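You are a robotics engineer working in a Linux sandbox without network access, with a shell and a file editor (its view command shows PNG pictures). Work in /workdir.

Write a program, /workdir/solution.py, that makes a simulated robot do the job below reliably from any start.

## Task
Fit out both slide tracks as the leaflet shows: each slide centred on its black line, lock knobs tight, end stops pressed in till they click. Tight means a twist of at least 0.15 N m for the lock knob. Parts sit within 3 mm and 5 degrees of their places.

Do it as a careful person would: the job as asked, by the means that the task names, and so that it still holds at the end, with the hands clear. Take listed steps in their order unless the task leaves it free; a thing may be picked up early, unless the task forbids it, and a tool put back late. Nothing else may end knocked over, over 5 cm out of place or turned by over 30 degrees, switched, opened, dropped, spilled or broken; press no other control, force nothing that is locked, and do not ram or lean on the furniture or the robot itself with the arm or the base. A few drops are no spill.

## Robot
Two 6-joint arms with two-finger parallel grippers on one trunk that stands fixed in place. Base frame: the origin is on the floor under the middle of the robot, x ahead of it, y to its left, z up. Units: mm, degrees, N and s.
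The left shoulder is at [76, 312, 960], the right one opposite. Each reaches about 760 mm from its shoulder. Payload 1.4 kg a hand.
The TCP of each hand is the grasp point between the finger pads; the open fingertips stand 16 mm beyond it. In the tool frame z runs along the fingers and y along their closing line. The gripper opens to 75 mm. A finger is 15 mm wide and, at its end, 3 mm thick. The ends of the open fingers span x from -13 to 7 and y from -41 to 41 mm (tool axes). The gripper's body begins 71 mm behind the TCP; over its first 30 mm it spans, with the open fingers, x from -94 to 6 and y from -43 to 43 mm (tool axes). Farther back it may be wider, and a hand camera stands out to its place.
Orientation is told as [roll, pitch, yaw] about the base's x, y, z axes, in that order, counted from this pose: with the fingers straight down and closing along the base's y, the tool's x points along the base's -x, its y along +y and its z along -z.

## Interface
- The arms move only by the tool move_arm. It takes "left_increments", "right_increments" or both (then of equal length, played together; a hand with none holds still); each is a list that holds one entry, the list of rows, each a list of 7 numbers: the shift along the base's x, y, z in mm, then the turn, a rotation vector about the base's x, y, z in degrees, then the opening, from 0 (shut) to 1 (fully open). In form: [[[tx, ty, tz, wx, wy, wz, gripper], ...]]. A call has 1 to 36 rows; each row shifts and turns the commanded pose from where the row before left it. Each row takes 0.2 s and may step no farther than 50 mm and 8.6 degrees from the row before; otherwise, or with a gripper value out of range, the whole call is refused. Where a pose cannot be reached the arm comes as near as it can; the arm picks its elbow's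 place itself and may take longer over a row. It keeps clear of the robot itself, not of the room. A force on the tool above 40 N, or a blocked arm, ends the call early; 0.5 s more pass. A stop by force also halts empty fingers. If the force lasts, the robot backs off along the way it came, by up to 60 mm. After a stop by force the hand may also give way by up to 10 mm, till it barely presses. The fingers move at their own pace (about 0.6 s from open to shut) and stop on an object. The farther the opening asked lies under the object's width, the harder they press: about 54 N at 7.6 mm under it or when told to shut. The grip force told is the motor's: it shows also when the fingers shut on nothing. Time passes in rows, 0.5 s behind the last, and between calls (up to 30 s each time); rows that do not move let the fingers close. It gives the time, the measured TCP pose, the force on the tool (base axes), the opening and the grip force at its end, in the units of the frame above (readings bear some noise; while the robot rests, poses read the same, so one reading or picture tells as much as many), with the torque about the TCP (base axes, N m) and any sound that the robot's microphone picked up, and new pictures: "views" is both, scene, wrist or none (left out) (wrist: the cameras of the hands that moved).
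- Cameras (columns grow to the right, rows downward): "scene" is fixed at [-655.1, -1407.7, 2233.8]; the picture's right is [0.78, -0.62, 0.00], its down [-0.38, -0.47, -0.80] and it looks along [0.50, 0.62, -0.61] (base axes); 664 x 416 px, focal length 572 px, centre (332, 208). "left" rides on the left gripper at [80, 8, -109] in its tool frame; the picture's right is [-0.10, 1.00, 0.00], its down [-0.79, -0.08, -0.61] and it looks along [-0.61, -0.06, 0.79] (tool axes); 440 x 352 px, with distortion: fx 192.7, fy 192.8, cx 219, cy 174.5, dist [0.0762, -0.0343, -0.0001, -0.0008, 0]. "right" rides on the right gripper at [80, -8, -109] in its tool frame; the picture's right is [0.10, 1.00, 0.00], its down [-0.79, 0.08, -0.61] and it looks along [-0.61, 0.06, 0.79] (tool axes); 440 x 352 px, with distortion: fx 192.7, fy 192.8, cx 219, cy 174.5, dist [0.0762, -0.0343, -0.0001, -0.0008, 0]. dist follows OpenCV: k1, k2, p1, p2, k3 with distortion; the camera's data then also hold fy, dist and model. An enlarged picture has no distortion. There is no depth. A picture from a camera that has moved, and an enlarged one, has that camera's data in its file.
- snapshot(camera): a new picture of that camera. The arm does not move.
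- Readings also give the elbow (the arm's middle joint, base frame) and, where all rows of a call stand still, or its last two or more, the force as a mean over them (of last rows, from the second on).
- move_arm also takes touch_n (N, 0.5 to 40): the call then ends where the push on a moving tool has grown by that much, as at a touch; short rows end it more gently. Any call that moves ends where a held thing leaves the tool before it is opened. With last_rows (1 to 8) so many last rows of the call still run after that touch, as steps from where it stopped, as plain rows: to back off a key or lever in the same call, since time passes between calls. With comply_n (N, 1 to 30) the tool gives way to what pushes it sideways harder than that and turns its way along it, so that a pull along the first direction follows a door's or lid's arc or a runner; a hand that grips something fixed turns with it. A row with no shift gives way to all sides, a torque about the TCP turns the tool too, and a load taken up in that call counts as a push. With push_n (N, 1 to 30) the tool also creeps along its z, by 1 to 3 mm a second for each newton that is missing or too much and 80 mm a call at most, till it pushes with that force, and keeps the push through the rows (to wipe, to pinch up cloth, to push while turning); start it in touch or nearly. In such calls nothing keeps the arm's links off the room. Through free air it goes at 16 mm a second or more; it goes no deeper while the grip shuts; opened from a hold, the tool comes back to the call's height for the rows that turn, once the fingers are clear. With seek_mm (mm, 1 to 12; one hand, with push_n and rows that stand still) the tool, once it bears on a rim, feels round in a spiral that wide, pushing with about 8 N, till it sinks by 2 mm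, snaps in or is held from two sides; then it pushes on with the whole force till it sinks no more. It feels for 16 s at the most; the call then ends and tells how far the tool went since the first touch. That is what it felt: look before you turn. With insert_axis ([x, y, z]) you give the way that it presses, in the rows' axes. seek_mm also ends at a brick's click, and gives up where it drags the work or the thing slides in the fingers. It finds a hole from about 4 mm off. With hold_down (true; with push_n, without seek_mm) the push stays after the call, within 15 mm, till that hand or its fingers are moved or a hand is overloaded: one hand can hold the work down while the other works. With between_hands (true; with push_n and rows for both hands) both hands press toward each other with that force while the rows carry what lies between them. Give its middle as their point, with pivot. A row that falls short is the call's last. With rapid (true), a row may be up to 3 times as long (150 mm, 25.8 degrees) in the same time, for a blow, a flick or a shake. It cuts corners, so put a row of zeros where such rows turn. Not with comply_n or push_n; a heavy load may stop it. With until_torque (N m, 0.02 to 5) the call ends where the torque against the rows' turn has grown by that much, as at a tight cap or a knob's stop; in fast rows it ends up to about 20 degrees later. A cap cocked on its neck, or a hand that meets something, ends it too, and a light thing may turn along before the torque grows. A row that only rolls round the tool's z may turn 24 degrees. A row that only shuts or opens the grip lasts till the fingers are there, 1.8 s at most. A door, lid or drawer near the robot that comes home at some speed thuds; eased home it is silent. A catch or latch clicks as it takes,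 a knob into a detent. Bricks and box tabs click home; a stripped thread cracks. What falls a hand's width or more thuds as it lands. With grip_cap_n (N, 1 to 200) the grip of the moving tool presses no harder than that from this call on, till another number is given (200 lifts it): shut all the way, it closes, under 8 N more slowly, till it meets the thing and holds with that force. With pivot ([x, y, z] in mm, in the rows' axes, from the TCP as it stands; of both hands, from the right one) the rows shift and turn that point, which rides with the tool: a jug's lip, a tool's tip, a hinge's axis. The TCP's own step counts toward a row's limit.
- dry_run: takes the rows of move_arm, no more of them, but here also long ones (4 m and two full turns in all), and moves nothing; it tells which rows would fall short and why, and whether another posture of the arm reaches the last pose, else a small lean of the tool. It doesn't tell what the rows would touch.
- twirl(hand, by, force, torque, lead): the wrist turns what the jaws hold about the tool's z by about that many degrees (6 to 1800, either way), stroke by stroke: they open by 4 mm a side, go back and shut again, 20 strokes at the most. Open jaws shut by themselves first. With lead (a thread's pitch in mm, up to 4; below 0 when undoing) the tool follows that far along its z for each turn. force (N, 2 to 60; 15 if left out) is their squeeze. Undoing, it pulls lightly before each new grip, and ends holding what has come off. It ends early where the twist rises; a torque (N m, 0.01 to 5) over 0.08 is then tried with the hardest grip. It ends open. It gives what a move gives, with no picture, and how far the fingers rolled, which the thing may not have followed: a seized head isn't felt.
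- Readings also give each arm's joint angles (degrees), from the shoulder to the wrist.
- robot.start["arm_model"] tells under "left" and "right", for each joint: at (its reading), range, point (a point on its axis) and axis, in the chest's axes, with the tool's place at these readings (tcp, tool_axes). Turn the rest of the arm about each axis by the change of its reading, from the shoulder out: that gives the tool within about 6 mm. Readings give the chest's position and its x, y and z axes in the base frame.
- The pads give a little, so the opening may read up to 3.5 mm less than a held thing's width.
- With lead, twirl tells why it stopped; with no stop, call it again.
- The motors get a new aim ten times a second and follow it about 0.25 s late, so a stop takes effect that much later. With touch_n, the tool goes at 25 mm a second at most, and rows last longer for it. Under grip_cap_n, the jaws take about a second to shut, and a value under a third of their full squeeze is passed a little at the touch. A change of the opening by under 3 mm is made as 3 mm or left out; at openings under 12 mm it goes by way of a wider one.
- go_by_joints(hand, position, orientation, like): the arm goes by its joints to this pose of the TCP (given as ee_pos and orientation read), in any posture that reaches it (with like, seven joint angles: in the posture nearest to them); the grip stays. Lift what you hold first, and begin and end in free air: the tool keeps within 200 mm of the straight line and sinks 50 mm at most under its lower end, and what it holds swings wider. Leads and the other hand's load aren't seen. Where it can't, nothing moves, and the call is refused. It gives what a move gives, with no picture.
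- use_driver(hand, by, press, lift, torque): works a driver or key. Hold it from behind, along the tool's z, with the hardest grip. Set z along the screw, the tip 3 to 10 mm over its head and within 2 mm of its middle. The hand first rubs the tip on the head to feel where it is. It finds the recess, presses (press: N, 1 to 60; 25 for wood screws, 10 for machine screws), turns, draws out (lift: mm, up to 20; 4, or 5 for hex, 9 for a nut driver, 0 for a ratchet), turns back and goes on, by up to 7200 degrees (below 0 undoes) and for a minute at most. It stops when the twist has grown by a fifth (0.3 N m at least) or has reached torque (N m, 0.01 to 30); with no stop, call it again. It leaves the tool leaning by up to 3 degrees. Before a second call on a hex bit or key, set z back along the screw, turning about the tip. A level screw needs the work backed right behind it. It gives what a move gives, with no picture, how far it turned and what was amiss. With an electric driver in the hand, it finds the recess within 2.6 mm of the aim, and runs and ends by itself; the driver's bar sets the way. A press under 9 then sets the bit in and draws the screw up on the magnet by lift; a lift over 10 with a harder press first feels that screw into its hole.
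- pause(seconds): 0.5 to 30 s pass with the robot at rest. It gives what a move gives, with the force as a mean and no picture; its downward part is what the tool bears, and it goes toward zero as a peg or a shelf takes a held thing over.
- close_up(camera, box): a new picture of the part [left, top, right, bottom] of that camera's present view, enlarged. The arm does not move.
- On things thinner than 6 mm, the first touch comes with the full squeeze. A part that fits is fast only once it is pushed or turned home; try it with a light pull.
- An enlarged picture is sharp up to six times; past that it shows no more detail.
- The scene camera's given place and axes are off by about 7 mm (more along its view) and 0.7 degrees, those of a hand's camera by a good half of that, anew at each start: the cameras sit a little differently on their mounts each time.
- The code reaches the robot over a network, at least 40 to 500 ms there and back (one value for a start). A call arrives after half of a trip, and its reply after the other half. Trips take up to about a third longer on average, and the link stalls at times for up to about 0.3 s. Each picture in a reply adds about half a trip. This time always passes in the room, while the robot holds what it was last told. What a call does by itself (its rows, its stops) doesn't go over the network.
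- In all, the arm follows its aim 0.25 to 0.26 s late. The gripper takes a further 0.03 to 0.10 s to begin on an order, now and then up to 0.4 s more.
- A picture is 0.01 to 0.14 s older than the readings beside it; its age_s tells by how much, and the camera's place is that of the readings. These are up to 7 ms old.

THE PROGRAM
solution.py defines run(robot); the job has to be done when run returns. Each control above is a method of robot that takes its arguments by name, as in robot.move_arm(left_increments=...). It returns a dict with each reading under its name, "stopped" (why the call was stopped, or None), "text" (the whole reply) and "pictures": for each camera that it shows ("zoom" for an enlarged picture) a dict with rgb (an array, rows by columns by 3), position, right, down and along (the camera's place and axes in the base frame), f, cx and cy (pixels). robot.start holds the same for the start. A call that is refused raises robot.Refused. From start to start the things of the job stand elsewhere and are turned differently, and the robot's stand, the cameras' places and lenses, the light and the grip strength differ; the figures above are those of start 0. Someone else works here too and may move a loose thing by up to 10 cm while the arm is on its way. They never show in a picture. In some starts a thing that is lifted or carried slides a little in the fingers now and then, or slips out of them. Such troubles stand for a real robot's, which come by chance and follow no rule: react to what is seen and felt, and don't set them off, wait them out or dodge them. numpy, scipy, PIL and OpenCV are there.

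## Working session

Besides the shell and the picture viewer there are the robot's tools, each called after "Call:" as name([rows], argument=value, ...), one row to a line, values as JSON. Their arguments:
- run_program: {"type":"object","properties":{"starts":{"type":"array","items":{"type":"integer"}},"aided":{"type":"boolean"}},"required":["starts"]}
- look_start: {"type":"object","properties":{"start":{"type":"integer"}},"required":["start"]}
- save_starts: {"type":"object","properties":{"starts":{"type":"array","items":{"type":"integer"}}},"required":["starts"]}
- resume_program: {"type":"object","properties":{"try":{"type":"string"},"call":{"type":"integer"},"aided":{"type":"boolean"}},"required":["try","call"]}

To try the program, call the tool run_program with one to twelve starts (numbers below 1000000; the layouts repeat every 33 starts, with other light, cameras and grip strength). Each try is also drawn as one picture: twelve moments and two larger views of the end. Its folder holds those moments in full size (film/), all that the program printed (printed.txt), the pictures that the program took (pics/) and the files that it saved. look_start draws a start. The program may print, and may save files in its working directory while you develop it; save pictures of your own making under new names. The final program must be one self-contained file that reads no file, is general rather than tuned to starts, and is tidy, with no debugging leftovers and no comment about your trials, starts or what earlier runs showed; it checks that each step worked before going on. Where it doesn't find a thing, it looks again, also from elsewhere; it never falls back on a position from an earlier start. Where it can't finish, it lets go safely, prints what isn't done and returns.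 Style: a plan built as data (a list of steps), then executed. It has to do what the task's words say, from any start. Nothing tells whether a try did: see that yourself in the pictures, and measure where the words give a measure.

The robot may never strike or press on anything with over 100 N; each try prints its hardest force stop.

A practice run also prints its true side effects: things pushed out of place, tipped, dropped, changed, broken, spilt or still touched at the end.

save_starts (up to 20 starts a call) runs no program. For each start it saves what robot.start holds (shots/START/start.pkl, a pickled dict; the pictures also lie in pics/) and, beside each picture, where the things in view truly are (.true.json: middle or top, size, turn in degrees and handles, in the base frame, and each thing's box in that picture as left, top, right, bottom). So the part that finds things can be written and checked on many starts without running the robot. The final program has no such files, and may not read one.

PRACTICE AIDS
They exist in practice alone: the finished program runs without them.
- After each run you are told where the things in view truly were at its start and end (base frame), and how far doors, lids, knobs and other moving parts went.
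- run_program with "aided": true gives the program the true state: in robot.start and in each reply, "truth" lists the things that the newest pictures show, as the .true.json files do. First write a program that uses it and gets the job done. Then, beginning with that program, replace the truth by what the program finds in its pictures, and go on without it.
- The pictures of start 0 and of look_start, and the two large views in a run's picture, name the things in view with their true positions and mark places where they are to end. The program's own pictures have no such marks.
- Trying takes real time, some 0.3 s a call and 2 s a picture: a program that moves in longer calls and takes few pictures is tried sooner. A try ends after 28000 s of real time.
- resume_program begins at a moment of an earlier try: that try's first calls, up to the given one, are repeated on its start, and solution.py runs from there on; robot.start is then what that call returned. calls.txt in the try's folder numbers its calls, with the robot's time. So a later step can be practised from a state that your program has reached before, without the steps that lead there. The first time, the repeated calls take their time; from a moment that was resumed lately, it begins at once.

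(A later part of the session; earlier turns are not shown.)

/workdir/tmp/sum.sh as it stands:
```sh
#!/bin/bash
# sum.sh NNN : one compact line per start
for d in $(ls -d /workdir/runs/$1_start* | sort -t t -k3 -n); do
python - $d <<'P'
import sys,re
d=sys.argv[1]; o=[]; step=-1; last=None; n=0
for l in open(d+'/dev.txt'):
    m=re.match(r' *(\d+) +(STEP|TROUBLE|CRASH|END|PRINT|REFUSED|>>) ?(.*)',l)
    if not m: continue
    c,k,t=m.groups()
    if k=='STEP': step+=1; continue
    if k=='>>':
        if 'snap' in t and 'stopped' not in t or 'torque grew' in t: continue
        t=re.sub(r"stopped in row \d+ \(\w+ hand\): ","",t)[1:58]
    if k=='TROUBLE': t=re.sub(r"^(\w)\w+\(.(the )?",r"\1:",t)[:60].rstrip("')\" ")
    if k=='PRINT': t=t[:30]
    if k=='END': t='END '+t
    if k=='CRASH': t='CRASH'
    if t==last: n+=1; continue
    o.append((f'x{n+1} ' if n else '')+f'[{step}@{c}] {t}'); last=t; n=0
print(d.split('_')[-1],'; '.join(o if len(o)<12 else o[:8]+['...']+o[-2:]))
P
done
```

```bash
cd /workdir && bash tmp/sum.sh 031; grep -h "TROUBLE\|draw_nearer\|>> " runs/031_start*/dev.txt | grep -v "heard" | cut -c1-150 | head -30
```

```text
start4 [1@124] R:end stop was not where it had been; [1@163] 'stopped': 'the arm was blocked (hand on something outsid; [6@443] T:hinge car is caught on its way; [14@1116] Both slide tracks are fitted o; [14@1116] END [real 2275]
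start7 [14@1197] Both slide tracks are fitted o; [14@1197] END [real 2409]
start8 [1@89] R:end stop was not where it had been; [1@122] 'stopped': 'the arm was blocked (hand on something outsid; [9@506] R:lock knob was not where it had been; [14@1102] Both slide tracks are fitted o; [14@1102] END [real 2200]
 124  TROUBLE Replan('the end stop was not where it had been') 
 163    >> {'stopped': 'stopped in row 9 (left hand): the arm was blocked (hand on something outside); the commanded pose is now the measured
 443  TROUBLE Trouble('the hinge car is caught on its way') 
 982    >> {'stopped': 'stopped in row 23 (right hand): the torque grew by the amount asked; the commanded pose is now the measured one'}
 492   draw_nearer <lock knob [176.  246.   -0.7][-53.   78.1  53.1]> { [real 868]
 671    >> {'stopped': 'stopped in row 5 (left hand): the torque grew by the amount asked; the commanded pose is now the measured one'}
 704    >> {'stopped': 'stopped in row 10 (left hand): the torque grew by the amount asked; the commanded pose is now the measured one'}
 773    >> {'stopped': 'stopped in row 22 (left hand): the torque grew by the amount asked; the commanded pose is now the measured one'}
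 977    >> {'stopped': 'stopped in row 18 (left hand): the torque grew by the amount asked; the commanded pose is now the measured one'}
1088    >> {'stopped': 'stopped in row 4 (left hand): the torque grew by the amount asked; the commanded pose is now the measured one'}
  89  TROUBLE Replan('the end stop was not where it had been') 
 122    >> {'stopped': 'stopped in row 8 (left hand): the arm was blocked (hand on something outside); the commanded pose is now the measured
 487   draw_nearer <lock knob [211.3 257.4   0.1][-97.9  42.1 101.2]> { [real 905]
 494   draw_nearer <lock knob [213.5 256.6   0.2][-98.5  43.3  99.7]> { [real 921]
 506   draw_nearer RAISED Replan('the lock knob was not where it had been')
 506  TROUBLE Replan('the lock knob was not where it had been') 
 782    >> {'stopped': 'stopped in row 4 (right hand): the torque grew by the amount asked; the commanded pose is now the measured one'}
 964    >> {'stopped': 'stopped in row 7 (right hand): the torque grew by the amount asked; the commanded pose is now the measured one'}
```

Call:
run_program(starts=[2,3,5,6,10,11,12,13,14,15,16,19], aided=true)

```text
start 2: the program ran to its end; ended at 2057 s after 1033 calls; force stops 0; side effects: none; picture: runs/032_start2/film.png
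truly, at the start (base frame, mm): snap slide middle [296.0, -349.0, 752.0], turned 0.0 degrees; hinge car middle [501.0, -208.0, 762.0], turned 19.0 degrees; eye slide middle [604.0, -188.0, 760.0], turned 155.0 degrees; snap slide middle [331.0, -90.0, 752.0], turned 22.0 degrees; hinge car middle [388.0, -203.0, 762.0], turned -4.0 degrees; eye slide middle [592.0, -305.0, 760.0], turned 133.0 degrees; lock knob middle [522.0, 538.0, 752.0], turned 65.0 degrees; lock knob middle [647.0, 374.0, 753.0], turned -172.0 degrees; end stop middle [378.0, 418.0, 751.0], turned 49.0 degrees; end stop middle [324.0, 488.0, 751.0], turned 128.0 degrees; end stop middle [437.0, 417.0, 751.0], turned 166.0 degrees; end stop middle [398.0, 485.0, 751.0], turned -101.0 degrees; hood bow middle [490.0, -429.0, 836.0], turned 0.0 degrees; hood bow middle [490.0, -501.0, 836.0], turned 0.0 degrees; thumb nut middle [328.0, -650.0, 750.0], turned -90.0 degrees; teak pad middle [490.0, -570.0, 750.0], turned -90.0 degrees
truly, at the end (base frame, mm): snap slide middle [462.0, 175.0, 764.0], turned 90.0 degrees; hinge car middle [558.0, 101.0, 774.0], turned -91.0 degrees; eye slide middle [462.0, 25.0, 772.0], turned -90.0 degrees; snap slide middle [558.0, 175.0, 764.0], turned -90.0 degrees; hinge car middle [462.0, 101.0, 774.0], turned -91.0 degrees; eye slide middle [558.0, 26.0, 772.0], turned -90.0 degrees; lock knob middle [462.0, 82.0, 792.0], turned 41.0 degrees; lock knob middle [558.0, 82.0, 792.0], turned 171.0 degrees; end stop middle [462.0, 228.0, 764.0], turned 90.0 degrees; end stop middle [462.0, -28.0, 764.0], turned 89.0 degrees; end stop middle [558.0, 228.0, 764.0], turned 91.0 degrees; end stop middle [558.0, -28.0, 764.0], turned -90.0 degrees; hood bow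 middle [490.0, -429.0, 836.0], turned 0.0 degrees; hood bow middle [490.0, -501.0, 836.0], turned 0.0 degrees; thumb nut middle [328.0, -650.0, 750.0], turned -90.0 degrees; teak pad middle [490.0, -570.0, 750.0], turned -90.0 degrees

start 3: the program ran to its end; ended at 2540 s after 1210 calls; force stops 0; side effects: none; picture: runs/032_start3/film.png
truly, at the start (base frame, mm): snap slide middle [379.0, -406.0, 752.0], turned 75.0 degrees; hinge car middle [345.0, -252.0, 762.0], turned 153.0 degrees; eye slide middle [473.0, -395.0, 760.0], turned -71.0 degrees; snap slide middle [465.0, -515.0, 752.0], turned -83.0 degrees; hinge car middle [573.0, -366.0, 762.0], turned 33.0 degrees; eye slide middle [570.0, -463.0, 760.0], turned -6.0 degrees; lock knob middle [658.0, 296.0, 752.0], turned -10.0 degrees; lock knob middle [519.0, 142.0, 752.0], turned 117.0 degrees; end stop middle [370.0, 99.0, 751.0], turned -113.0 degrees; end stop middle [325.0, 255.0, 751.0], turned -124.0 degrees; end stop middle [340.0, 152.0, 751.0], turned -18.0 degrees; end stop middle [414.0, 201.0, 751.0], turned -90.0 degrees; slide track leaflet middle [724.0, -85.0, 873.0], turned -89.0 degrees
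truly, at the end (base frame, mm): snap slide middle [558.0, -25.0, 764.0], turned -90.0 degrees; hinge car middle [462.0, -100.0, 774.0], turned -91.0 degrees; eye slide middle [462.0, -175.0, 772.0], turned 90.0 degrees; snap slide middle [462.0, -25.0, 764.0], turned 90.0 degrees; hinge car middle [558.0, -100.0, 774.0], turned -91.0 degrees; eye slide middle [558.0, -175.0, 772.0], turned 90.0 degrees; lock knob middle [462.0, -119.0, 792.0], turned 144.0 degrees; lock knob middle [558.0, -119.0, 792.0], turned 96.0 degrees; end stop middle [558.0, 28.0, 764.0], turned -91.0 degrees; end stop middle [462.0, -228.0, 764.0], turned 92.0 degrees; end stop middle [462.0, 28.0, 764.0], turned 90.0 degrees; end stop middle [558.0, -228.0, 764.0], turned 90.0 degrees; hood bow middle [490.0, -629.0, 836.0], turned 0.0 degrees; hood bow middle [490.0, -701.0, 836.0], turned 0.0 degrees

start 5: the program ran to its end; ended at 2137 s after 1080 calls; force stops 0; side effects: none; picture: runs/032_start5/film.png
truly, at the start (base frame, mm): snap slide middle [274.0, -419.0, 752.0], turned 10.0 degrees; hinge car middle [288.0, -253.0, 762.0], turned 15.0 degrees; eye slide middle [366.0, -555.0, 760.0], turned 136.0 degrees; snap slide middle [549.0, -429.0, 752.0], turned -42.0 degrees; hinge car middle [318.0, -496.0, 762.0], turned 175.0 degrees; eye slide middle [615.0, -459.0, 760.0], turned -112.0 degrees; lock knob middle [567.0, 198.0, 752.0], turned -43.0 degrees; lock knob middle [490.0, 131.0, 752.0], turned 55.0 degrees; end stop middle [300.0, 137.0, 751.0], turned -62.0 degrees; end stop middle [286.0, 215.0, 751.0], turned -33.0 degrees; end stop middle [400.0, 120.0, 751.0], turned 145.0 degrees; end stop middle [394.0, 209.0, 751.0], turned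 141.0 degrees; slide track leaflet middle [672.0, -147.0, 873.0], turned -92.0 degrees
truly, at the end (base frame, mm): snap slide middle [412.0, -75.0, 764.0], turned -90.0 degrees; hinge car middle [508.0, -150.0, 774.0], turned -91.0 degrees; eye slide middle [412.0, -225.0, 772.0], turned -90.0 degrees; snap slide middle [508.0, -74.0, 764.0], turned -90.0 degrees; hinge car middle [412.0, -151.0, 774.0], turned -91.0 degrees; eye slide middle [507.0, -225.0, 772.0], turned -90.0 degrees; lock knob middle [412.0, -170.0, 792.0], turned 111.0 degrees; lock knob middle [508.0, -169.0, 792.0], turned 124.0 degrees; end stop middle [412.0, -22.0, 764.0], turned -90.0 degrees; end stop middle [412.0, -278.0, 764.0], turned -89.0 degrees; end stop middle [508.0, -22.0, 764.0], turned 89.0 degrees; end stop middle [508.0, -278.0, 764.0], turned 91.0 degrees; hood bow middle [440.0, -679.0, 836.0], turned 0.0 degrees; hood bow middle [440.0, -751.0, 836.0], turned 0.0 degrees

start 6: the program ran to its end; ended at 2190 s after 1153 calls; force stops 0; side effects: none; picture: runs/032_start6/film.png
truly, at the start (base frame, mm): snap slide middle [341.0, 129.0, 752.0], turned -117.0 degrees; hinge car middle [340.0, -346.0, 762.0], turned -172.0 degrees; eye slide middle [677.0, -222.0, 760.0], turned 33.0 degrees; snap slide middle [634.0, -408.0, 752.0], turned 134.0 degrees; hinge car middle [352.0, -225.0, 762.0], turned 40.0 degrees; eye slide middle [575.0, -314.0, 760.0], turned -162.0 degrees; lock knob middle [624.0, 377.0, 752.0], turned -15.0 degrees; lock knob middle [582.0, 269.0, 752.0], turned 116.0 degrees; end stop middle [375.0, 318.0, 751.0], turned -46.0 degrees; end stop middle [328.0, 406.0, 751.0], turned 114.0 degrees; end stop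 middle [505.0, 314.0, 751.0], turned -111.0 degrees; end stop middle [442.0, 371.0, 751.0], turned 12.0 degrees
truly, at the end (base frame, mm): snap slide middle [463.0, 74.0, 764.0], turned -90.0 degrees; hinge car middle [462.0, 0.0, 774.0], turned -91.0 degrees; eye slide middle [462.0, -75.0, 772.0], turned 90.0 degrees; snap slide middle [558.0, 76.0, 764.0], turned -90.0 degrees; hinge car middle [558.0, 0.0, 774.0], turned -91.0 degrees; eye slide middle [559.0, -75.0, 772.0], turned -90.0 degrees; lock knob middle [462.0, -19.0, 792.0], turned 142.0 degrees; lock knob middle [558.0, -19.0, 792.0], turned 127.0 degrees; end stop middle [462.0, 128.0, 764.0], turned -90.0 degrees; end stop middle [462.0, -128.0, 764.0], turned -90.0 degrees; end stop middle [558.0, 128.0, 764.0], turned -90.0 degrees; end stop middle [558.0, -128.0, 764.0], turned 90.0 degrees; hood bow middle [490.0, -529.0, 836.0], turned 0.0 degrees; hood bow middle [490.0, -601.0, 836.0], turned 0.0 degrees; thumb nut middle [328.0, -750.0, 750.0], turned -90.0 degrees; teak pad middle [490.0, -670.0, 750.0], turned -90.0 degrees

start 10: the program ran to its end; ended at 2248 s after 998 calls; force stops 0; side effects: none; picture: runs/032_start10/film.png
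truly, at the start (base frame, mm): snap slide middle [665.0, -144.0, 752.0], turned 137.0 degrees; hinge car middle [357.0, 120.0, 762.0], turned -85.0 degrees; eye slide middle [536.0, -351.0, 760.0], turned 147.0 degrees; snap slide middle [486.0, -203.0, 752.0], turned -141.0 degrees; hinge car middle [414.0, -223.0, 762.0], turned 47.0 degrees; eye slide middle [642.0, -288.0, 760.0], turned 87.0 degrees; lock knob middle [463.0, 514.0, 752.0], turned -146.0 degrees; lock knob middle [545.0, 409.0, 752.0], turned -174.0 degrees; end stop middle [376.0, 335.0, 751.0], turned 89.0 degrees; end stop middle [411.0, 438.0, 751.0], turned -118.0 degrees; end stop middle [635.0, 377.0, 751.0], turned 66.0 degrees; end stop middle [535.0, 528.0, 751.0], turned 65.0 degrees; hood bow middle [490.0, -429.0, 836.0], turned 0.0 degrees; hood bow middle [490.0, -501.0, 836.0], turned 0.0 degrees; thumb nut middle [328.0, -650.0, 750.0], turned -90.0 degrees; teak pad middle [490.0, -570.0, 750.0], turned -90.0 degrees
truly, at the end (base frame, mm): snap slide middle [558.0, 175.0, 764.0], turned 90.0 degrees; hinge car middle [462.0, 83.0, 774.0], turned -91.0 degrees; eye slide middle [462.0, 25.0, 772.0], turned -90.0 degrees; snap slide middle [462.0, 175.0, 764.0], turned -90.0 degrees; hinge car middle [558.0, 100.0, 774.0], turned -91.0 degrees; eye slide middle [559.0, 26.0, 772.0], turned 90.0 degrees; lock knob middle [462.0, 64.0, 792.0], turned 54.0 degrees; lock knob middle [558.0, 81.0, 792.0], turned 129.0 degrees; end stop middle [462.0, 228.0, 764.0], turned 90.0 degrees; end stop middle [411.0, 438.0, 751.0], turned -118.0 degrees; end stop middle [558.0, 228.0, 764.0], turned 91.0 degrees; end stop middle [535.0, 528.0, 751.0], turned 65.0 degrees; hood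 bow middle [490.0, -429.0, 836.0], turned 0.0 degrees; hood bow middle [490.0, -501.0, 836.0], turned 0.0 degrees; thumb nut middle [328.0, -650.0, 750.0], turned -90.0 degrees; teak pad middle [490.0, -570.0, 750.0], turned -90.0 degrees

start 11: the program ran to its end; ended at 2408 s after 1229 calls; force stops 0; side effects: none; picture: runs/032_start11/film.png
truly, at the start (base frame, mm): snap slide middle [391.0, -408.0, 752.0], turned -165.0 degrees; hinge car middle [471.0, -276.0, 762.0], turned 67.0 degrees; eye slide middle [654.0, -315.0, 760.0], turned 47.0 degrees; snap slide middle [351.0, 11.0, 752.0], turned -99.0 degrees; hinge car middle [380.0, -330.0, 762.0], turned -121.0 degrees; eye slide middle [572.0, -446.0, 760.0], turned 96.0 degrees; lock knob middle [420.0, 281.0, 752.0], turned 72.0 degrees; lock knob middle [663.0, 247.0, 752.0], turned -7.0 degrees; end stop middle [396.0, 373.0, 751.0], turned 137.0 degrees; end stop middle [343.0, 384.0, 751.0], turned 83.0 degrees; end stop middle [529.0, 282.0, 751.0], turned 6.0 degrees; end stop middle [489.0, 367.0, 751.0], turned -64.0 degrees; hood bow middle [490.0, -529.0, 836.0], turned 0.0 degrees; hood bow middle [490.0, -601.0, 836.0], turned 0.0 degrees; teak pad middle [490.0, -670.0, 750.0], turned -90.0 degrees; thumb nut middle [328.0, -750.0, 750.0], turned -90.0 degrees
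truly, at the end (base frame, mm): snap slide middle [558.0, 75.0, 764.0], turned 90.0 degrees; hinge car middle [558.0, 1.0, 774.0], turned -91.0 degrees; eye slide middle [462.0, -75.0, 772.0], turned 90.0 degrees; snap slide middle [462.0, 75.0, 764.0], turned 90.0 degrees; hinge car middle [462.0, 1.0, 774.0], turned -91.0 degrees; eye slide middle [558.0, -76.0, 772.0], turned -90.0 degrees; lock knob middle [462.0, -18.0, 792.0], turned 154.0 degrees; lock knob middle [558.0, -18.0, 792.0], turned 139.0 degrees; end stop middle [558.0, -128.0, 764.0], turned -91.0 degrees; end stop middle [462.0, -128.0, 764.0], turned -90.0 degrees; end stop middle [558.0, 128.0, 764.0], turned -90.0 degrees; end stop middle [462.0, 128.0, 764.0], turned -90.0 degrees; hood bow middle [490.0, -529.0, 836.0], turned 0.0 degrees; hood bow middle [490.0, -601.0, 836.0], turned 0.0 degrees; thumb nut middle [328.0, -750.0, 750.0], turned -90.0 degrees; teak pad middle [490.0, -670.0, 750.0], turned -90.0 degrees

start 12: the program ran to its end; ended at 2541 s after 1123 calls; force stops 0; side effects: none; picture: runs/032_start12/film.png
truly, at the start (base frame, mm): snap slide middle [462.0, -490.0, 752.0], turned -88.0 degrees; hinge car middle [573.0, -433.0, 762.0], turned 137.0 degrees; eye slide middle [285.0, -465.0, 760.0], turned 62.0 degrees; snap slide middle [301.0, -269.0, 752.0], turned -101.0 degrees; hinge car middle [370.0, -474.0, 762.0], turned 126.0 degrees; eye slide middle [370.0, -348.0, 760.0], turned 7.0 degrees; lock knob middle [607.0, 370.0, 752.0], turned 13.0 degrees; lock knob middle [500.0, 242.0, 753.0], turned -4.0 degrees; end stop middle [262.0, 299.0, 751.0], turned -10.0 degrees; end stop middle [359.0, 274.0, 751.0], turned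 138.0 degrees; end stop middle [435.0, 243.0, 751.0], turned -124.0 degrees; end stop middle [479.0, 331.0, 751.0], turned -108.0 degrees; hood bow middle [440.0, -579.0, 836.0], turned 0.0 degrees; slide track leaflet middle [684.0, -11.0, 873.0], turned -94.0 degrees
truly, at the end (base frame, mm): snap slide middle [412.0, 25.0, 764.0], turned -90.0 degrees; hinge car middle [508.0, -50.0, 774.0], turned -91.0 degrees; eye slide middle [412.0, -125.0, 772.0], turned -90.0 degrees; snap slide middle [508.0, 25.0, 764.0], turned 90.0 degrees; hinge car middle [412.0, -50.0, 774.0], turned -91.0 degrees; eye slide middle [508.0, -126.0, 772.0], turned -90.0 degrees; lock knob middle [412.0, -69.0, 792.0], turned -172.0 degrees; lock knob middle [508.0, -69.0, 792.0], turned -172.0 degrees; end stop middle [412.0, -178.0, 764.0], turned -91.0 degrees; end stop middle [412.0, 78.0, 764.0], turned 90.0 degrees; end stop middle [508.0, 78.0, 764.0], turned -90.0 degrees; end stop middle [508.0, -178.0, 764.0], turned 90.0 degrees; hood bow middle [440.0, -579.0, 836.0], turned 0.0 degrees; hood bow middle [440.0, -651.0, 836.0], turned 0.0 degrees; teak pad middle [440.0, -720.0, 750.0], turned -90.0 degrees; thumb nut middle [278.0, -800.0, 750.0], turned -90.0 degrees

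start 13: the program ran to its end; ended at 2318 s after 1144 calls; force stops 0; side effects: none; picture: runs/032_start13/film.png
truly, at the start (base frame, mm): snap slide middle [291.0, -5.0, 752.0], turned 14.0 degrees; hinge car middle [332.0, -221.0, 762.0], turned -123.0 degrees; eye slide middle [471.0, -340.0, 760.0], turned -123.0 degrees; snap slide middle [665.0, -312.0, 752.0], turned 87.0 degrees; hinge car middle [386.0, -349.0, 762.0], turned 165.0 degrees; eye slide middle [545.0, -225.0, 760.0], turned -113.0 degrees; lock knob middle [466.0, 367.0, 752.0], turned -152.0 degrees; lock knob middle [566.0, 309.0, 752.0], turned 84.0 degrees; end stop middle [276.0, 246.0, 751.0], turned 129.0 degrees; end stop middle [292.0, 378.0, 751.0], turned -108.0 degrees; end stop middle [369.0, 310.0, 751.0], turned 106.0 degrees; end stop middle [380.0, 365.0, 751.0], turned -94.0 degrees; slide track leaflet middle [682.0, 28.0, 873.0], turned -87.0 degrees
truly, at the end (base frame, mm): snap slide middle [412.0, 125.0, 764.0], turned 90.0 degrees; hinge car middle [508.0, 50.0, 774.0], turned -91.0 degrees; eye slide middle [413.0, -25.0, 772.0], turned -90.0 degrees; hinge car middle [412.0, 51.0, 774.0], turned -91.0 degrees; eye slide middle [509.0, -24.0, 772.0], turned -90.0 degrees; lock knob middle [412.0, 32.0, 792.0], turned -174.0 degrees; lock knob middle [508.0, 31.0, 792.0], turned 66.0 degrees; end stop middle [412.0, 178.0, 764.0], turned 89.0 degrees; end stop middle [412.0, -78.0, 764.0], turned -91.0 degrees; end stop middle [508.0, 178.0, 764.0], turned 90.0 degrees; end stop middle [508.0, -78.0, 764.0], turned -89.0 degrees; hood bow middle [440.0, -479.0, 836.0], turned 0.0 degrees; hood bow middle [440.0, -551.0, 836.0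], turned 0.0 degrees; thumb nut middle [278.0, -700.0, 750.0], turned -90.0 degrees; teak pad middle [440.0, -620.0, 750.0], turned -90.0 degrees; teak pad middle [440.0, -688.0, 750.0], turned -90.0 degrees

start 14: the program ran to its end; ended at 800 s after 398 calls; force stops 0; side effects: none; picture: runs/032_start14/film.png
truly, at the start (base frame, mm): snap slide middle [427.0, -195.0, 752.0], turned 40.0 degrees; hinge car middle [604.0, -240.0, 762.0], turned -172.0 degrees; eye slide middle [410.0, -281.0, 760.0], turned 133.0 degrees; snap slide middle [296.0, -259.0, 752.0], turned 29.0 degrees; hinge car middle [633.0, -324.0, 762.0], turned -48.0 degrees; eye slide middle [505.0, -192.0, 760.0], turned 163.0 degrees; lock knob middle [578.0, 466.0, 752.0], turned -49.0 degrees; lock knob middle [599.0, 391.0, 752.0], turned 132.0 degrees; end stop middle [321.0, 318.0, 751.0], turned 95.0 degrees; end stop middle [352.0, 488.0, 751.0], turned 33.0 degrees; end stop middle [472.0, 361.0, 751.0], turned -90.0 degrees; end stop middle [496.0, 523.0, 751.0], turned -141.0 degrees; hood bow middle [440.0, -429.0, 836.0], turned 0.0 degrees; hood bow middle [440.0, -501.0, 836.0], turned 0.0 degrees; teak pad middle [440.0, -570.0, 750.0], turned -90.0 degrees; thumb nut middle [278.0, -650.0, 750.0], turned -90.0 degrees
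truly, at the end (base frame, mm): snap slide middle [509.0, 176.0, 764.0], turned 90.0 degrees; hinge car middle [508.0, 100.0, 774.0], turned -90.0 degrees; eye slide middle [410.0, -281.0, 760.0], turned 133.0 degrees; snap slide middle [412.0, 176.0, 764.0], turned 90.0 degrees; hinge car middle [636.0, -421.0, 762.0], turned -51.0 degrees; eye slide middle [505.0, -192.0, 760.0], turned 163.0 degrees; lock knob middle [578.0, 466.0, 752.0], turned -49.0 degrees; lock knob middle [599.0, 391.0, 752.0], turned 132.0 degrees; end stop middle [412.0, 228.0, 764.0], turned 90.0 degrees; end stop middle [352.0, 488.0, 751.0], turned 33.0 degrees; end stop middle [508.0, 228.0, 764.0], turned -91.0 degrees; end stop middle [496.0, 523.0, 751.0], turned -141.0 degrees; hood bow middle [440.0, -429.0, 836.0], turned 0.0 degrees; hood bow middle [440.0, -501.0, 836.0], turned 0.0 degrees; thumb nut middle [278.0, -650.0, 750.0], turned -90.0 degrees; teak pad middle [440.0, -570.0, 750.0], turned -90.0 degrees

start 15: the program ran to its end; ended at 2362 s after 1133 calls; force stops 0; side effects: none; picture: runs/032_start15/film.png
truly, at the start (base frame, mm): snap slide middle [431.0, -279.0, 752.0], turned -62.0 degrees; hinge car middle [478.0, -401.0, 762.0], turned -67.0 degrees; eye slide middle [517.0, -271.0, 760.0], turned 171.0 degrees; snap slide middle [598.0, -369.0, 752.0], turned 105.0 degrees; hinge car middle [268.0, -365.0, 762.0], turned -179.0 degrees; eye slide middle [645.0, -235.0, 760.0], turned -160.0 degrees; lock knob middle [591.0, 399.0, 752.0], turned 101.0 degrees; lock knob middle [523.0, 254.0, 752.0], turned 165.0 degrees; end stop middle [307.0, 187.0, 751.0], turned -50.0 degrees; end stop middle [356.0, 310.0,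 751.0], turned -67.0 degrees; end stop middle [467.0, 314.0, 751.0], turned 112.0 degrees; end stop middle [444.0, 385.0, 751.0], turned -117.0 degrees; slide track leaflet middle [699.0, 22.0, 873.0], turned -90.0 degrees; webbing roll middle [700.0, 350.0, 753.0], turned 180.0 degrees; hood bow middle [440.0, -529.0, 836.0], turned 0.0 degrees
truly, at the end (base frame, mm): snap slide middle [508.0, 75.0, 764.0], turned 90.0 degrees; hinge car middle [508.0, -2.0, 774.0], turned -91.0 degrees; eye slide middle [413.0, -75.0, 772.0], turned -90.0 degrees; snap slide middle [412.0, 75.0, 764.0], turned -90.0 degrees; hinge car middle [412.0, 0.0, 774.0], turned -91.0 degrees; eye slide middle [508.0, -74.0, 772.0], turned -90.0 degrees; lock knob middle [412.0, -19.0, 792.0], turned 66.0 degrees; lock knob middle [508.0, -21.0, 792.0], turned 142.0 degrees; end stop middle [412.0, 128.0, 764.0], turned -91.0 degrees; end stop middle [508.0, -128.0, 764.0], turned 90.0 degrees; end stop middle [508.0, 128.0, 764.0], turned 89.0 degrees; end stop middle [412.0, -128.0, 764.0], turned -89.0 degrees; hood bow middle [440.0, -529.0, 836.0], turned 0.0 degrees; hood bow middle [440.0, -601.0, 836.0], turned 0.0 degrees; thumb nut middle [278.0, -750.0, 750.0], turned -90.0 degrees; teak pad middle [440.0, -670.0, 750.0], turned -90.0 degrees

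start 16: the program ran to its end; ended at 2077 s after 1060 calls; force stops 0; side effects: none; picture: runs/032_start16/film.png
truly, at the start (base frame, mm): snap slide middle [352.0, -293.0, 752.0], turned -14.0 degrees; hinge car middle [296.0, -498.0, 762.0], turned 97.0 degrees; eye slide middle [482.0, -419.0, 760.0], turned 10.0 degrees; snap slide middle [581.0, -411.0, 752.0], turned 94.0 degrees; hinge car middle [370.0, -189.0, 762.0], turned 95.0 degrees; eye slide middle [658.0, -446.0, 760.0], turned 163.0 degrees; lock knob middle [553.0, 268.0, 749.0], turned -119.0 degrees; lock knob middle [543.0, 147.0, 752.0], turned -49.0 degrees; end stop middle [344.0, 122.0, 751.0], turned -98.0 degrees; end stop middle [325.0, 281.0, 751.0], turned 106.0 degrees; end stop middle [653.0, 185.0, 751.0], turned -86.0 degrees; end stop middle [325.0, 201.0, 751.0], turned -142.0 degrees; hood bow middle [490.0, -629.0, 836.0], turned 0.0 degrees; hood bow middle [490.0, -701.0, 836.0], turned 0.0 degrees; thumb nut middle [328.0, -850.0, 750.0], turned -90.0 degrees; teak pad middle [490.0, -770.0, 750.0], turned -90.0 degrees
truly, at the end (base frame, mm): hinge car middle [462.0, -99.0, 774.0], turned -91.0 degrees; eye slide middle [462.0, -175.0, 772.0], turned -90.0 degrees; snap slide middle [558.0, -25.0, 764.0], turned 91.0 degrees; hinge car middle [558.0, -101.0, 774.0], turned -91.0 degrees; eye slide middle [558.0, -175.0, 772.0], turned -90.0 degrees; lock knob middle [462.0, -118.0, 792.0], turned 126.0 degrees; lock knob middle [558.0, -120.0, 792.0], turned 141.0 degrees; end stop middle [462.0, 28.0, 764.0], turned -90.0 degrees; end stop middle [462.0, -228.0, 764.0], turned 91.0 degrees; end stop middle [558.0, 28.0, 764.0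], turned -91.0 degrees; end stop middle [558.0, -228.0, 764.0], turned 90.0 degrees; hood bow middle [490.0, -629.0, 836.0], turned 0.0 degrees; hood bow middle [490.0, -701.0, 836.0], turned 0.0 degrees

start 19: the program ran to its end; ended at 805 s after 412 calls; force stops 0; side effects: none; picture: runs/032_start19/film.png
truly, at the start (base frame, mm): snap slide middle [212.0, -576.0, 752.0], turned -127.0 degrees; hinge car middle [213.0, -335.0, 762.0], turned -80.0 degrees; eye slide middle [407.0, -501.0, 760.0], turned 159.0 degrees; snap slide middle [375.0, -660.0, 752.0], turned -33.0 degrees; hinge car middle [478.0, -612.0, 762.0], turned 77.0 degrees; eye slide middle [284.0, -502.0, 760.0], turned -137.0 degrees; lock knob middle [515.0, 202.0, 752.0], turned 42.0 degrees; lock knob middle [663.0, 29.0, 752.0], turned 65.0 degrees; end stop middle [272.0, 160.0, 751.0], turned -173.0 degrees; end stop middle [324.0, 146.0, 751.0], turned 164.0 degrees; end stop middle [382.0, 113.0, 751.0], turned -120.0 degrees; end stop middle [266.0, 99.0, 751.0], turned -62.0 degrees; slide track leaflet middle [631.0, -243.0, 873.0], turned -95.0 degrees; hood bow middle [390.0, -729.0, 836.0], turned 0.0 degrees
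truly, at the end (base frame, mm): snap slide middle [362.0, -125.0, 764.0], turned 90.0 degrees; hinge car middle [213.0, -335.0, 762.0], turned -80.0 degrees; eye slide middle [407.0, -501.0, 760.0], turned 159.0 degrees; snap slide middle [458.0, -125.0, 764.0], turned 90.0 degrees; hinge car middle [458.0, -200.0, 774.0], turned -90.0 degrees; eye slide middle [284.0, -502.0, 760.0], turned -137.0 degrees; lock knob middle [515.0, 202.0, 752.0], turned 42.0 degrees; lock knob middle [663.0, 29.0, 752.0], turned 65.0 degrees; end stop middle [272.0, 160.0, 751.0], turned -173.0 degrees; end stop middle [324.0, 146.0, 751.0], turned 164.0 degrees; end stop middle [458.0, -72.0, 764.0], turned -91.0 degrees; end stop middle [362.0, -72.0, 764.0], turned 90.0 degrees; hood bow middle [390.0, -729.0, 836.0], turned 0.0 degrees; hood bow middle [390.0, -801.0, 836.0], turned 0.0 degrees
```

```bash
cd /workdir; bash tmp/sum.sh 032 | cut -c1-900
```

```text
start2 [4@257] R:snap slide was not where it had been; [11@980] 'stopped': 'the arm was blocked (hand on something outsid; [14@1033] Both slide tracks are fitted o; [14@1033] END [real 2670]
start3 [1@120] 'stopped': 'the arm was blocked (hand on something outsid; [4@243] T:snap slide is caught on its way; [9@540] T:fingers did not shut on the lock knob; [14@1210] Both slide tracks are fitted o; [14@1210] END [real 2978]
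start5 [1@112] R:end stop was not where it had been; [7@466] T:red eye slide is caught on its way; [14@1080] Both slide tracks are fitted o; [14@1080] END [real 2690]
start6 [10@979] R:lock knob was not where it had been; [14@1153] Both slide tracks are fitted o; [14@1153] END [real 2799]
start10 [10@883] R:lock knob was not where it had been; [10@891] 'stopped': 'the held thing left the tool; the commanded p; x2 [10@904] T:fingers did not shut on the lock knob; [10@989] R:lock knob was not where it had been; [10@989] T:hinge car cannot be reached on its track; x7 [10@998] Not done: screw a lock knob ti; [10@998] END [real 2790]
start11 [3@190] R:snap slide does not stand in line with its track; [14@1229] Both slide tracks are fitted o; [14@1229] END [real 2940]
start12 [6@397] T:hinge car is caught on its way; x2 [9@820] 'stopped': 'the held thing left the tool; the commanded p; [12@1068] T:end stop has slid in the fingers; [14@1123] Both slide tracks are fitted o; [14@1123] END [real 2881]
start13 [5@282] R:hinge car was not where it had been; [10@929] 'stopped': 'the held thing left the tool; the commanded p; x2 [14@1144] Both slide tracks are fitted o; [14@1144] END [real 2896]
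start14 [6@387] R:hinge car was not where it had been; [6@387] T:hinge car is out of reach; x9 [6@398] Not done: slide a hinge car on; [6@398] END [real 1384]
start15 [9@797] 'right hand out of reach, approached as far as the arm ca; [14@1133] Both slide tracks are fitted o; [14@1133] END [real 2806]
start16 [1@141] 'stopped': 'the arm was blocked (hand on something outsid; [14@1060] Both slide tracks are fitted o; [14@1060] END [real 2602]
start19 [1@164] 'stopped': 'the arm was blocked (hand on something outsid; [6@399] T:hinge car is out of reach; x10 [6@412] Not done: slide a hinge car on; [6@412] END [real 1349]
```

```bash
cd /workdir && cat tmp/sh.sh; W=170 bash tmp/sh.sh 032_start10 868 998 "drive|note|settle|match|identify.*None" | head -90
```

```text
#!/bin/bash
# sh.sh run from to [grep -v pattern]
awk -v a=${2:-0} -v b=${3:-99999} '{n=$1+0} /^ *[0-9]+ /{cur=n} cur>=a && cur<=b' /workdir/runs/$1/dev.txt | grep -Ev "${4:-NOTHING}|^ +~|^    [a-z]|File .*in w$|match ->| note | settle |SAVED|^ *[0-9]+ +\} -> None *$| RAISED " | sed -E 's/ +/ /g; s/\[ /[/g; s/ \]/]/g; s/ dq\[[^]]*\]//; s/-> None//; s/drive -> True/dr/; s/ t[0-9.]+ n[0-9]+ / /; s/locate (\w+) <[^>]*> [^>]*-> /loc \1 /; s/\[real [0-9]+\]//; s/-0\.([] ])/0\1/g; s/\.([] ])/\1/g; s/ T-?[0-9.]+$//; s/grip_cap_n=//' | { [ -z "$Q" ] && sed -E 's/ q\[[^]]*\]//' || cat; } | cut -c1-${W:-150}
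 868 loc left False <lock knob [-48 -17.9 56.4][0 0 0]> last 0.41/83 TRUTH d[0 1.1 2.4] yaw 54.0 tilt 0
 871 loc left False <lock knob [-48 -17.9 56.4][0 0 0]> last 0.32/83 TRUTH d[0 1.1 2.4] yaw 54.0 tilt 0
 879 survey left True [-48 -17.9 42.4] { 
 880 grip 0 -> True gap 0.0 force 39.8 at[-49.1 -18.2 144.4]
 883 identify left View [-68 -48 4] True -> <lock knob [-49.1 -18.8 54.6][0 0 0]> last 0.44/77 TRUTH d[-1.1 0.2 0.6] yaw 54.0 tilt 0
 883 survey right True [-48 -17.9 42.4] { 
 883 TROUBLE Replan('the lock knob was not where it had been') 
 883 twist <lock knob [-49.1 -18.8 54.6][0 0 0]> <hinge car [-47.6 0.7 -1.1][0 0 -90.3]> 4 { 
 883 plan_twist <lock knob [-49.1 -18.8 54.6][0 0 0]> -> (left,arr(11, 4, 4)) lean 5
 884 grip 40 -> True gap 39.9 force 0.1 at[-110.4 12.1 202.7]
 887 loc left True <hinge car [-47.9 0.6 -0.8][0 0 -90.7]> last 0.76/351 TRUTH d[0.1 0.6 -0.7] yaw -91.0 tilt 0
 887 loc left True <lock knob [-49 -18.6 54.6][0 0 0]> last 0.88/91 TRUTH d[-1 0.4 0.6] yaw 54.0 tilt 0
 890 grip 0 35 -> True gap 23.4 force 31.0 at[-49.8 -17.7 64.1]
 891 >> {'stopped': 'stopped in row 12 (left hand): the held thing left the tool; the commanded pose is now the measured one'}
 892 tighten left { 
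 893 } -> False 
 894 grip 40 200 -> True gap 39.9 force 0.0 at[-39 -14.7 66.8]
 897 grip 0 35 -> True gap 21.3 force 32.3 at[-46 -18.3 63.4]
 898 >> {'stopped': 'stopped in row 6 (left hand): the held thing left the tool; the commanded pose is now the measured one'}
 899 tighten left { 
 900 } -> False 
 901 grip 40 200 -> True gap 39.9 force 0.0 at[-41.3 -18.3 65.8]
 904 grip 0 35 -> True gap 0.0 force 34.9 at[-43.8 -20.1 66.9]
 904 TROUBLE Trouble('the fingers did not shut on the lock knob') 
 904 recover { 
 905 grip 8.00 200 -> True gap 8.1 force 0.1 at[-43.9 -20.2 67]
 906 twist <lock knob [-48 -18 54.6][0 0 0]> <hinge car [-47.9 0.6 -0.8][0 0 -90.7]> 4 { 
 906 plan_twist <lock knob [-48 -18 54.6][0 0 0]> -> (left,arr(11, 4, 4)) lean 5
 907 grip 40 -> True gap 39.9 force 0.0 at[-45.2 -18.8 112]
 910 loc left False <hinge car [-47.9 0.6 -0.8][0 0 -90.7]> last 0.18/357 TRUTH d[0.1 17.6 -0.7] yaw -91.0 tilt 0
 912 loc left False <hinge car [-47.9 0.6 -0.8][0 0 -90.7]> last 0.19/407 TRUTH d[0.1 17.6 -0.7] yaw -91.0 tilt 0
 915 loc left True <hinge car [-47.7 -17.2 -0.9][0 0 -90.9]> last 0.18/400 TRUTH d[0.3 -0.2 -0.7] yaw -91.0 tilt 0
 916 loc left True <lock knob [-49.1 -35.2 55.5][0 0 0]> last 0.84/89 TRUTH d[-1.1 0.8 1.5] yaw 56.0 tilt 0
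 919 grip 0 35 -> True gap 24.3 force 32.7 at[-47.7 -34.4 64.5]
 920 >> {'stopped': 'stopped in row 5 (left hand): the torque grew by the amount asked; the commanded pose is now the measured one'}
 921 tighten left { 
 923 } -> True 
 924 grip 40 200 -> True gap 40.2 force 0.1 at[-49.7 -35.7 64]
 927 loc left True <hinge car [-47.5 -16.7 -1.1][0 0 -90.6]> last 0.71/374 TRUTH d[0.5 0.3 -1] yaw -91.0 tilt 0
 927 loc left False <lock knob [-48 -35.3 55.5][0 0 0]> last 0.41/27 TRUTH d[0 0.7 1.5] yaw 54.0 tilt 0
 929 loc left False <lock knob [-48 -35.3 55.5][0 0 0]> last 0.43/28 TRUTH d[0 0.7 1.5] yaw 54.0 tilt 0
 932 loc left False <lock knob [-48 -35.3 55.5][0 0 0]> last 0.60/45 TRUTH d[0 0.7 1.5] yaw 54.0 tilt 0
 941 survey left True [-48 -35.3 41.5] { 
 942 grip 0 -> True gap 0.0 force 43.1 at[-48.2 -33.8 143.5]
 984 survey right True [-48 -35.3 41.5] { 
 986 grip 0 -> True gap 0.0 force 41.7 at[-290.4 -549.2 241.6]
 989 identify right View [-88 -40 4] True -> <lock knob [-48.2 -35.6 53.9][0 0 0]> last 0.43/147 TRUTH d[-0.2 0.4 -0.1] yaw 54.0 tilt 0
 989 TROUBLE Replan('the lock knob was not where it had been') 
 989 push <hinge car [-47.5 -16.7 -1.1][0 0 -90.6]> -48.00 0 (<lock knob [-48.2 -35.6 53.9][0 0 0]>) { 
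 989 TROUBLE Trouble('the hinge car cannot be reached on its track') 
 989 recover { 
 990 grip 8.00 200 -> True gap 8.1 force 0.1 at[-97.3 -143.4 193.1]
 990 push <hinge car [-47.5 -16.7 -1.1][0 0 -90.6]> -48.00 0 (<lock knob [-48.2 -35.6 53.9][0 0 0]>) { 
 990 TROUBLE Trouble('the hinge car cannot be reached on its track') 
 990 recover { 
 991 grip 16.10 200 -> True gap 15.9 force 0.0 at[-97 -143.3 192.8]
 991 push <hinge car [-47.5 -16.7 -1.1][0 0 -90.6]> -48.00 0 (<lock knob [-48.2 -35.6 53.9][0 0 0]>) { 
 991 TROUBLE Trouble('the hinge car cannot be reached on its track') 
 991 recover { 
 992 grip 23.90 200 -> True gap 24.0 force 0.1 at[-96.7 -142.9 192.7]
 992 push <hinge car [-47.5 -16.7 -1.1][0 0 -90.6]> -48.00 0 (<lock knob [-48.2 -35.6 53.9][0 0 0]>) { 
 992 TROUBLE Trouble('the hinge car cannot be reached on its track') 
 992 recover { 
 993 grip 32.00 200 -> True gap 32.1 force 0.1 at[-97 -142.4 192.7]
 993 push <hinge car [-47.5 -16.7 -1.1][0 0 -90.6]> -48.00 0 (<lock knob [-48.2 -35.6 53.9][0 0 0]>) { 
 993 TROUBLE Trouble('the hinge car cannot be reached on its track') 
 993 recover { 
 994 grip 40.10 200 -> True gap 39.9 force 0.1 at[-96.9 -142.5 192.7]
 994 push <hinge car [-47.5 -16.7 -1.1][0 0 -90.6]> -48.00 0 (<lock knob [-48.2 -35.6 53.9][0 0 0]>) { 
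 994 TROUBLE Trouble('the hinge car cannot be reached on its track') 
 994 recover { 
 995 grip 47.90 200 -> True gap 48.0 force 0.1 at[-96.8 -142.4 192.8]
 995 push <hinge car [-47.5 -16.7 -1.1][0 0 -90.6]> -48.00 0 (<lock knob [-48.2 -35.6 53.9][0 0 0]>) { 
 995 TROUBLE Trouble('the hinge car cannot be reached on its track') 
 995 recover { 
 996 grip 56.00 200 -> True gap 56.1 force 0.0 at[-96.8 -142.4 192.8]
 996 recover { 
 997 grip 64.10 200 -> True gap 63.9 force 0.2 at[-96.7 -142.3 192.9]
 998 PRINT Not done: screw a lock knob tight in the starboard hinge car; press an end stop into the open end of the port track; press an end stop into the open end of the
 998 END 
```

```bash
cd /workdir && W=170 Q=1 bash tmp/sh.sh 032_start10 845 904 "identify.*None|loc.*hinge|locate.*hinge" | head -60;  python tmp/replay.py 032_start10 4 0.6 866 868 871 927 929 932
```

```text
 845 grip 40 -> True gap 40.5 force 0.1 at[-45.9 2.1 91.2]
 846 dr l q[-27 53 57 65 -1 -12] dp[1.1 3.4 -2.3] at[-48.3 -15 93.7] F[1.0, 0.7, 1.9] gap40.5
 848 loc left True <lock knob [-50.3 -18.3 56.4][0 0 0]> last 0.79/90 TRUTH d[-1.3 0.7 1.4] yaw -158.0 tilt 0
 849 dr l q[-28 55 61 60 0 -12] dp[0.4 0.2 -0.9] at[-48.4 -17.8 65.9] F[0.6, 0.3, 1.2] gap40.5
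 850 dr l q[-25 49 71 60 -4 -84] dp[-1.8 1.9 -3.3] at[-50.2 -17 63.5] F[3.8, -2.0, 0.8] gap40.5
 851 dr l q[-25 49 71 60 -4 -84] dp[2.9 -1.4 0.7] at[-45.5 -20.4 67.6] F[-0.8, -0.6, -1.0] gap40.5
 852 dr l q[-25 49 71 60 -4 -84] dp[-1.7 1.7 -1.3] at[-50.1 -17.3 65.5] F[0.8, -0.8, -0.8] gap40.5
 853 grip 0 35 -> True gap 24.9 force 32.5 at[-49.1 -17.4 65.6]
 854 dr l q[-32 52 66 60 5 58] dp[-0.8 -0.8 -1.8] at[-48.8 -18.3 65.1] F[2.6, -2.1, 0.9] gap23.4
 855 grip 40 200 -> True gap 40.5 force 0.1 at[-50.6 -16.4 64.2]
 856 dr l q[-25 49 71 60 -4 -84] dp[-1.5 2.2 -2.5] at[-49.9 -16.8 64.3] F[3.2, -1.1, -0.2] gap40.5
 857 dr l q[-25 49 71 60 -4 -84] dp[-0.3 0.1 -0.3] at[-48.7 -18.9 66.5] F[-1.0, 0.9, -0.4] gap40.5
 858 grip 0 35 -> True gap 24.6 force 33.2 at[-48.5 -19 67.5]
 859 >> {'stopped': 'stopped in row 10 (left hand): the torque grew by the amount asked; the commanded pose is now the measured one'}
 860 drive -> False l q[-25 52 65 61 -3 -56] dp[0.3 -0.1 0.5] at[-47.7 -17.6 67.4] F[-0.8, -1.3, 0.7] gap23.4
 860 tighten left { 
 861 dr l q[-25 53 65 61 -3 -54] dp[-0.7 -0.6 -0.1] at[-48.4 -18.2 67.3] F[-4.3, 2.7, -0.2] gap23.4
 862 dr l q[-25 53 64 61 -3 -53] dp[0.2 -0.1 0.1] at[-48.2 -18.3 67.4] F[-1.3, 0.8, 0.0] gap23.4
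 862 } -> True 
 863 grip 40 200 -> True gap 40.5 force 0.1 at[-50.1 -18 67.3]
 864 dr l q[-25 51 60 67 -3 -50] dp[-0.1 1.2 1.2] at[-50.2 -16.8 98.5] F[1.7, 0.5, -0.7] gap40.5
 866 loc left False <lock knob [-48 -17.9 56.4][0 0 0]> last 0.31/74 TRUTH d[0 1.1 2.4] yaw 54.0 tilt 0
 868 loc left False <lock knob [-48 -17.9 56.4][0 0 0]> last 0.41/83 TRUTH d[0 1.1 2.4] yaw 54.0 tilt 0
 869 dr l q[-25 51 51 77 -3 -50] dp[0.3 0.5 -1.3] at[-49.9 -17.4 141.6] F[-0.2, -0.3, -0.7] gap40.5
 871 loc left False <lock knob [-48 -17.9 56.4][0 0 0]> last 0.32/83 TRUTH d[0 1.1 2.4] yaw 54.0 tilt 0
 879 survey left True [-48 -17.9 42.4] { 
 880 grip 0 -> True gap 0.0 force 39.8 at[-49.1 -18.2 144.4]
 881 dr l q[-34 37 62 82 -20 -32] dp[-1.8 0.9 -2.7] at[-110.1 10.8 201.7] F[3.0, -1.2, 1.6] gap0.0
 883 identify left View [-68 -48 4] True -> <lock knob [-49.1 -18.8 54.6][0 0 0]> last 0.44/77 TRUTH d[-1.1 0.2 0.6] yaw 54.0 tilt 0
 883 survey right True [-48 -17.9 42.4] { 
 883 TROUBLE Replan('the lock knob was not where it had been') 
 883 plan_twist <lock knob [-49.1 -18.8 54.6][0 0 0]> -> (left,arr(11, 4, 4)) lean 5
 884 grip 40 -> True gap 39.9 force 0.1 at[-110.4 12.1 202.7]
 885 dr l q[-27 52 58 65 -2 -26] dp[2.7 -1.2 1.1] at[-47.3 -20.1 96.2] F[-4.4, 2.4, 0.9] gap39.9
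 887 loc left True <lock knob [-49 -18.6 54.6][0 0 0]> last 0.88/91 TRUTH d[-1 0.4 0.6] yaw 54.0 tilt 0
 888 dr l q[-26 54 63 59 -2 -26] dp[1.3 1 0.2] at[-47.5 -16.9 65.2] F[-0.4, -0.7, 1.4] gap39.9
 889 dr l q[-25 48 74 60 -4 -99] dp[-2.3 0.9 -0.8] at[-50.5 -17.8 64.2] F[4.4, -2.0, -1.2] gap39.9
 890 grip 0 35 -> True gap 23.4 force 31.0 at[-49.8 -17.7 64.1]
 891 >> {'stopped': 'stopped in row 12 (left hand): the held thing left the tool; the commanded pose is now the measured one'}
 892 drive -> False l q[-24 51 67 58 -5 -65] dp[9.1 2.5 1.6] at[-39.1 -14.7 66.7] F[-0.6, -0.1, -0.1] gap0.0
 892 tighten left { 
 893 dr l q[-25 51 67 58 -5 -60] dp[-0.1 -0.6 -0.2] at[-39.3 -15.2 66.5] F[-3.6, 2.6, -0.3] gap0.0
 893 } -> False 
 894 grip 40 200 -> True gap 39.9 force 0.0 at[-39 -14.7 66.8]
 895 dr l q[-25 48 74 60 -4 -99] dp[-2.2 1.5 -1.6] at[-50.4 -17.2 63.4] F[1.0, 0.1, -0.4] gap39.9
 896 dr l q[-25 48 74 60 -4 -99] dp[0 0.4 -1.7] at[-48.2 -18.3 63.3] F[2.3, -1.2, 0.0] gap39.9
 897 grip 0 35 -> True gap 21.3 force 32.3 at[-46 -18.3 63.4]
 898 >> {'stopped': 'stopped in row 6 (left hand): the held thing left the tool; the commanded pose is now the measured one'}
 899 drive -> False l q[-25 50 70 58 -5 -81] dp[6.2 -1 0.6] at[-42 -18.2 65.7] F[-0.4, -0.2, -0.4] gap0.0
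 899 tighten left { 
 900 dr l q[-25 50 70 58 -5 -76] dp[0.6 -0.3 0.1] at[-41.4 -18.4 65.8] F[-4.1, 1.6, 0.2] gap0.0
 900 } -> False 
 901 grip 40 200 -> True gap 39.9 force 0.0 at[-41.3 -18.3 65.8]
 902 dr l q[-25 48 74 60 -4 -99] dp[-3.1 2.8 -1.2] at[-51.3 -15.9 63.8] F[1.8, -0.5, -1.1] gap39.9
 903 dr l q[-25 48 73 60 -4 -99] dp[1.7 -0.5 1.7] at[-46.5 -19.2 66.8] F[-2.5, 0.6, -0.4] gap39.9
 904 grip 0 35 -> True gap 0.0 force 34.9 at[-43.8 -20.1 66.9]
 904 TROUBLE Trouble('the fingers did not shut on the lock knob') 
 904 recover { 
```

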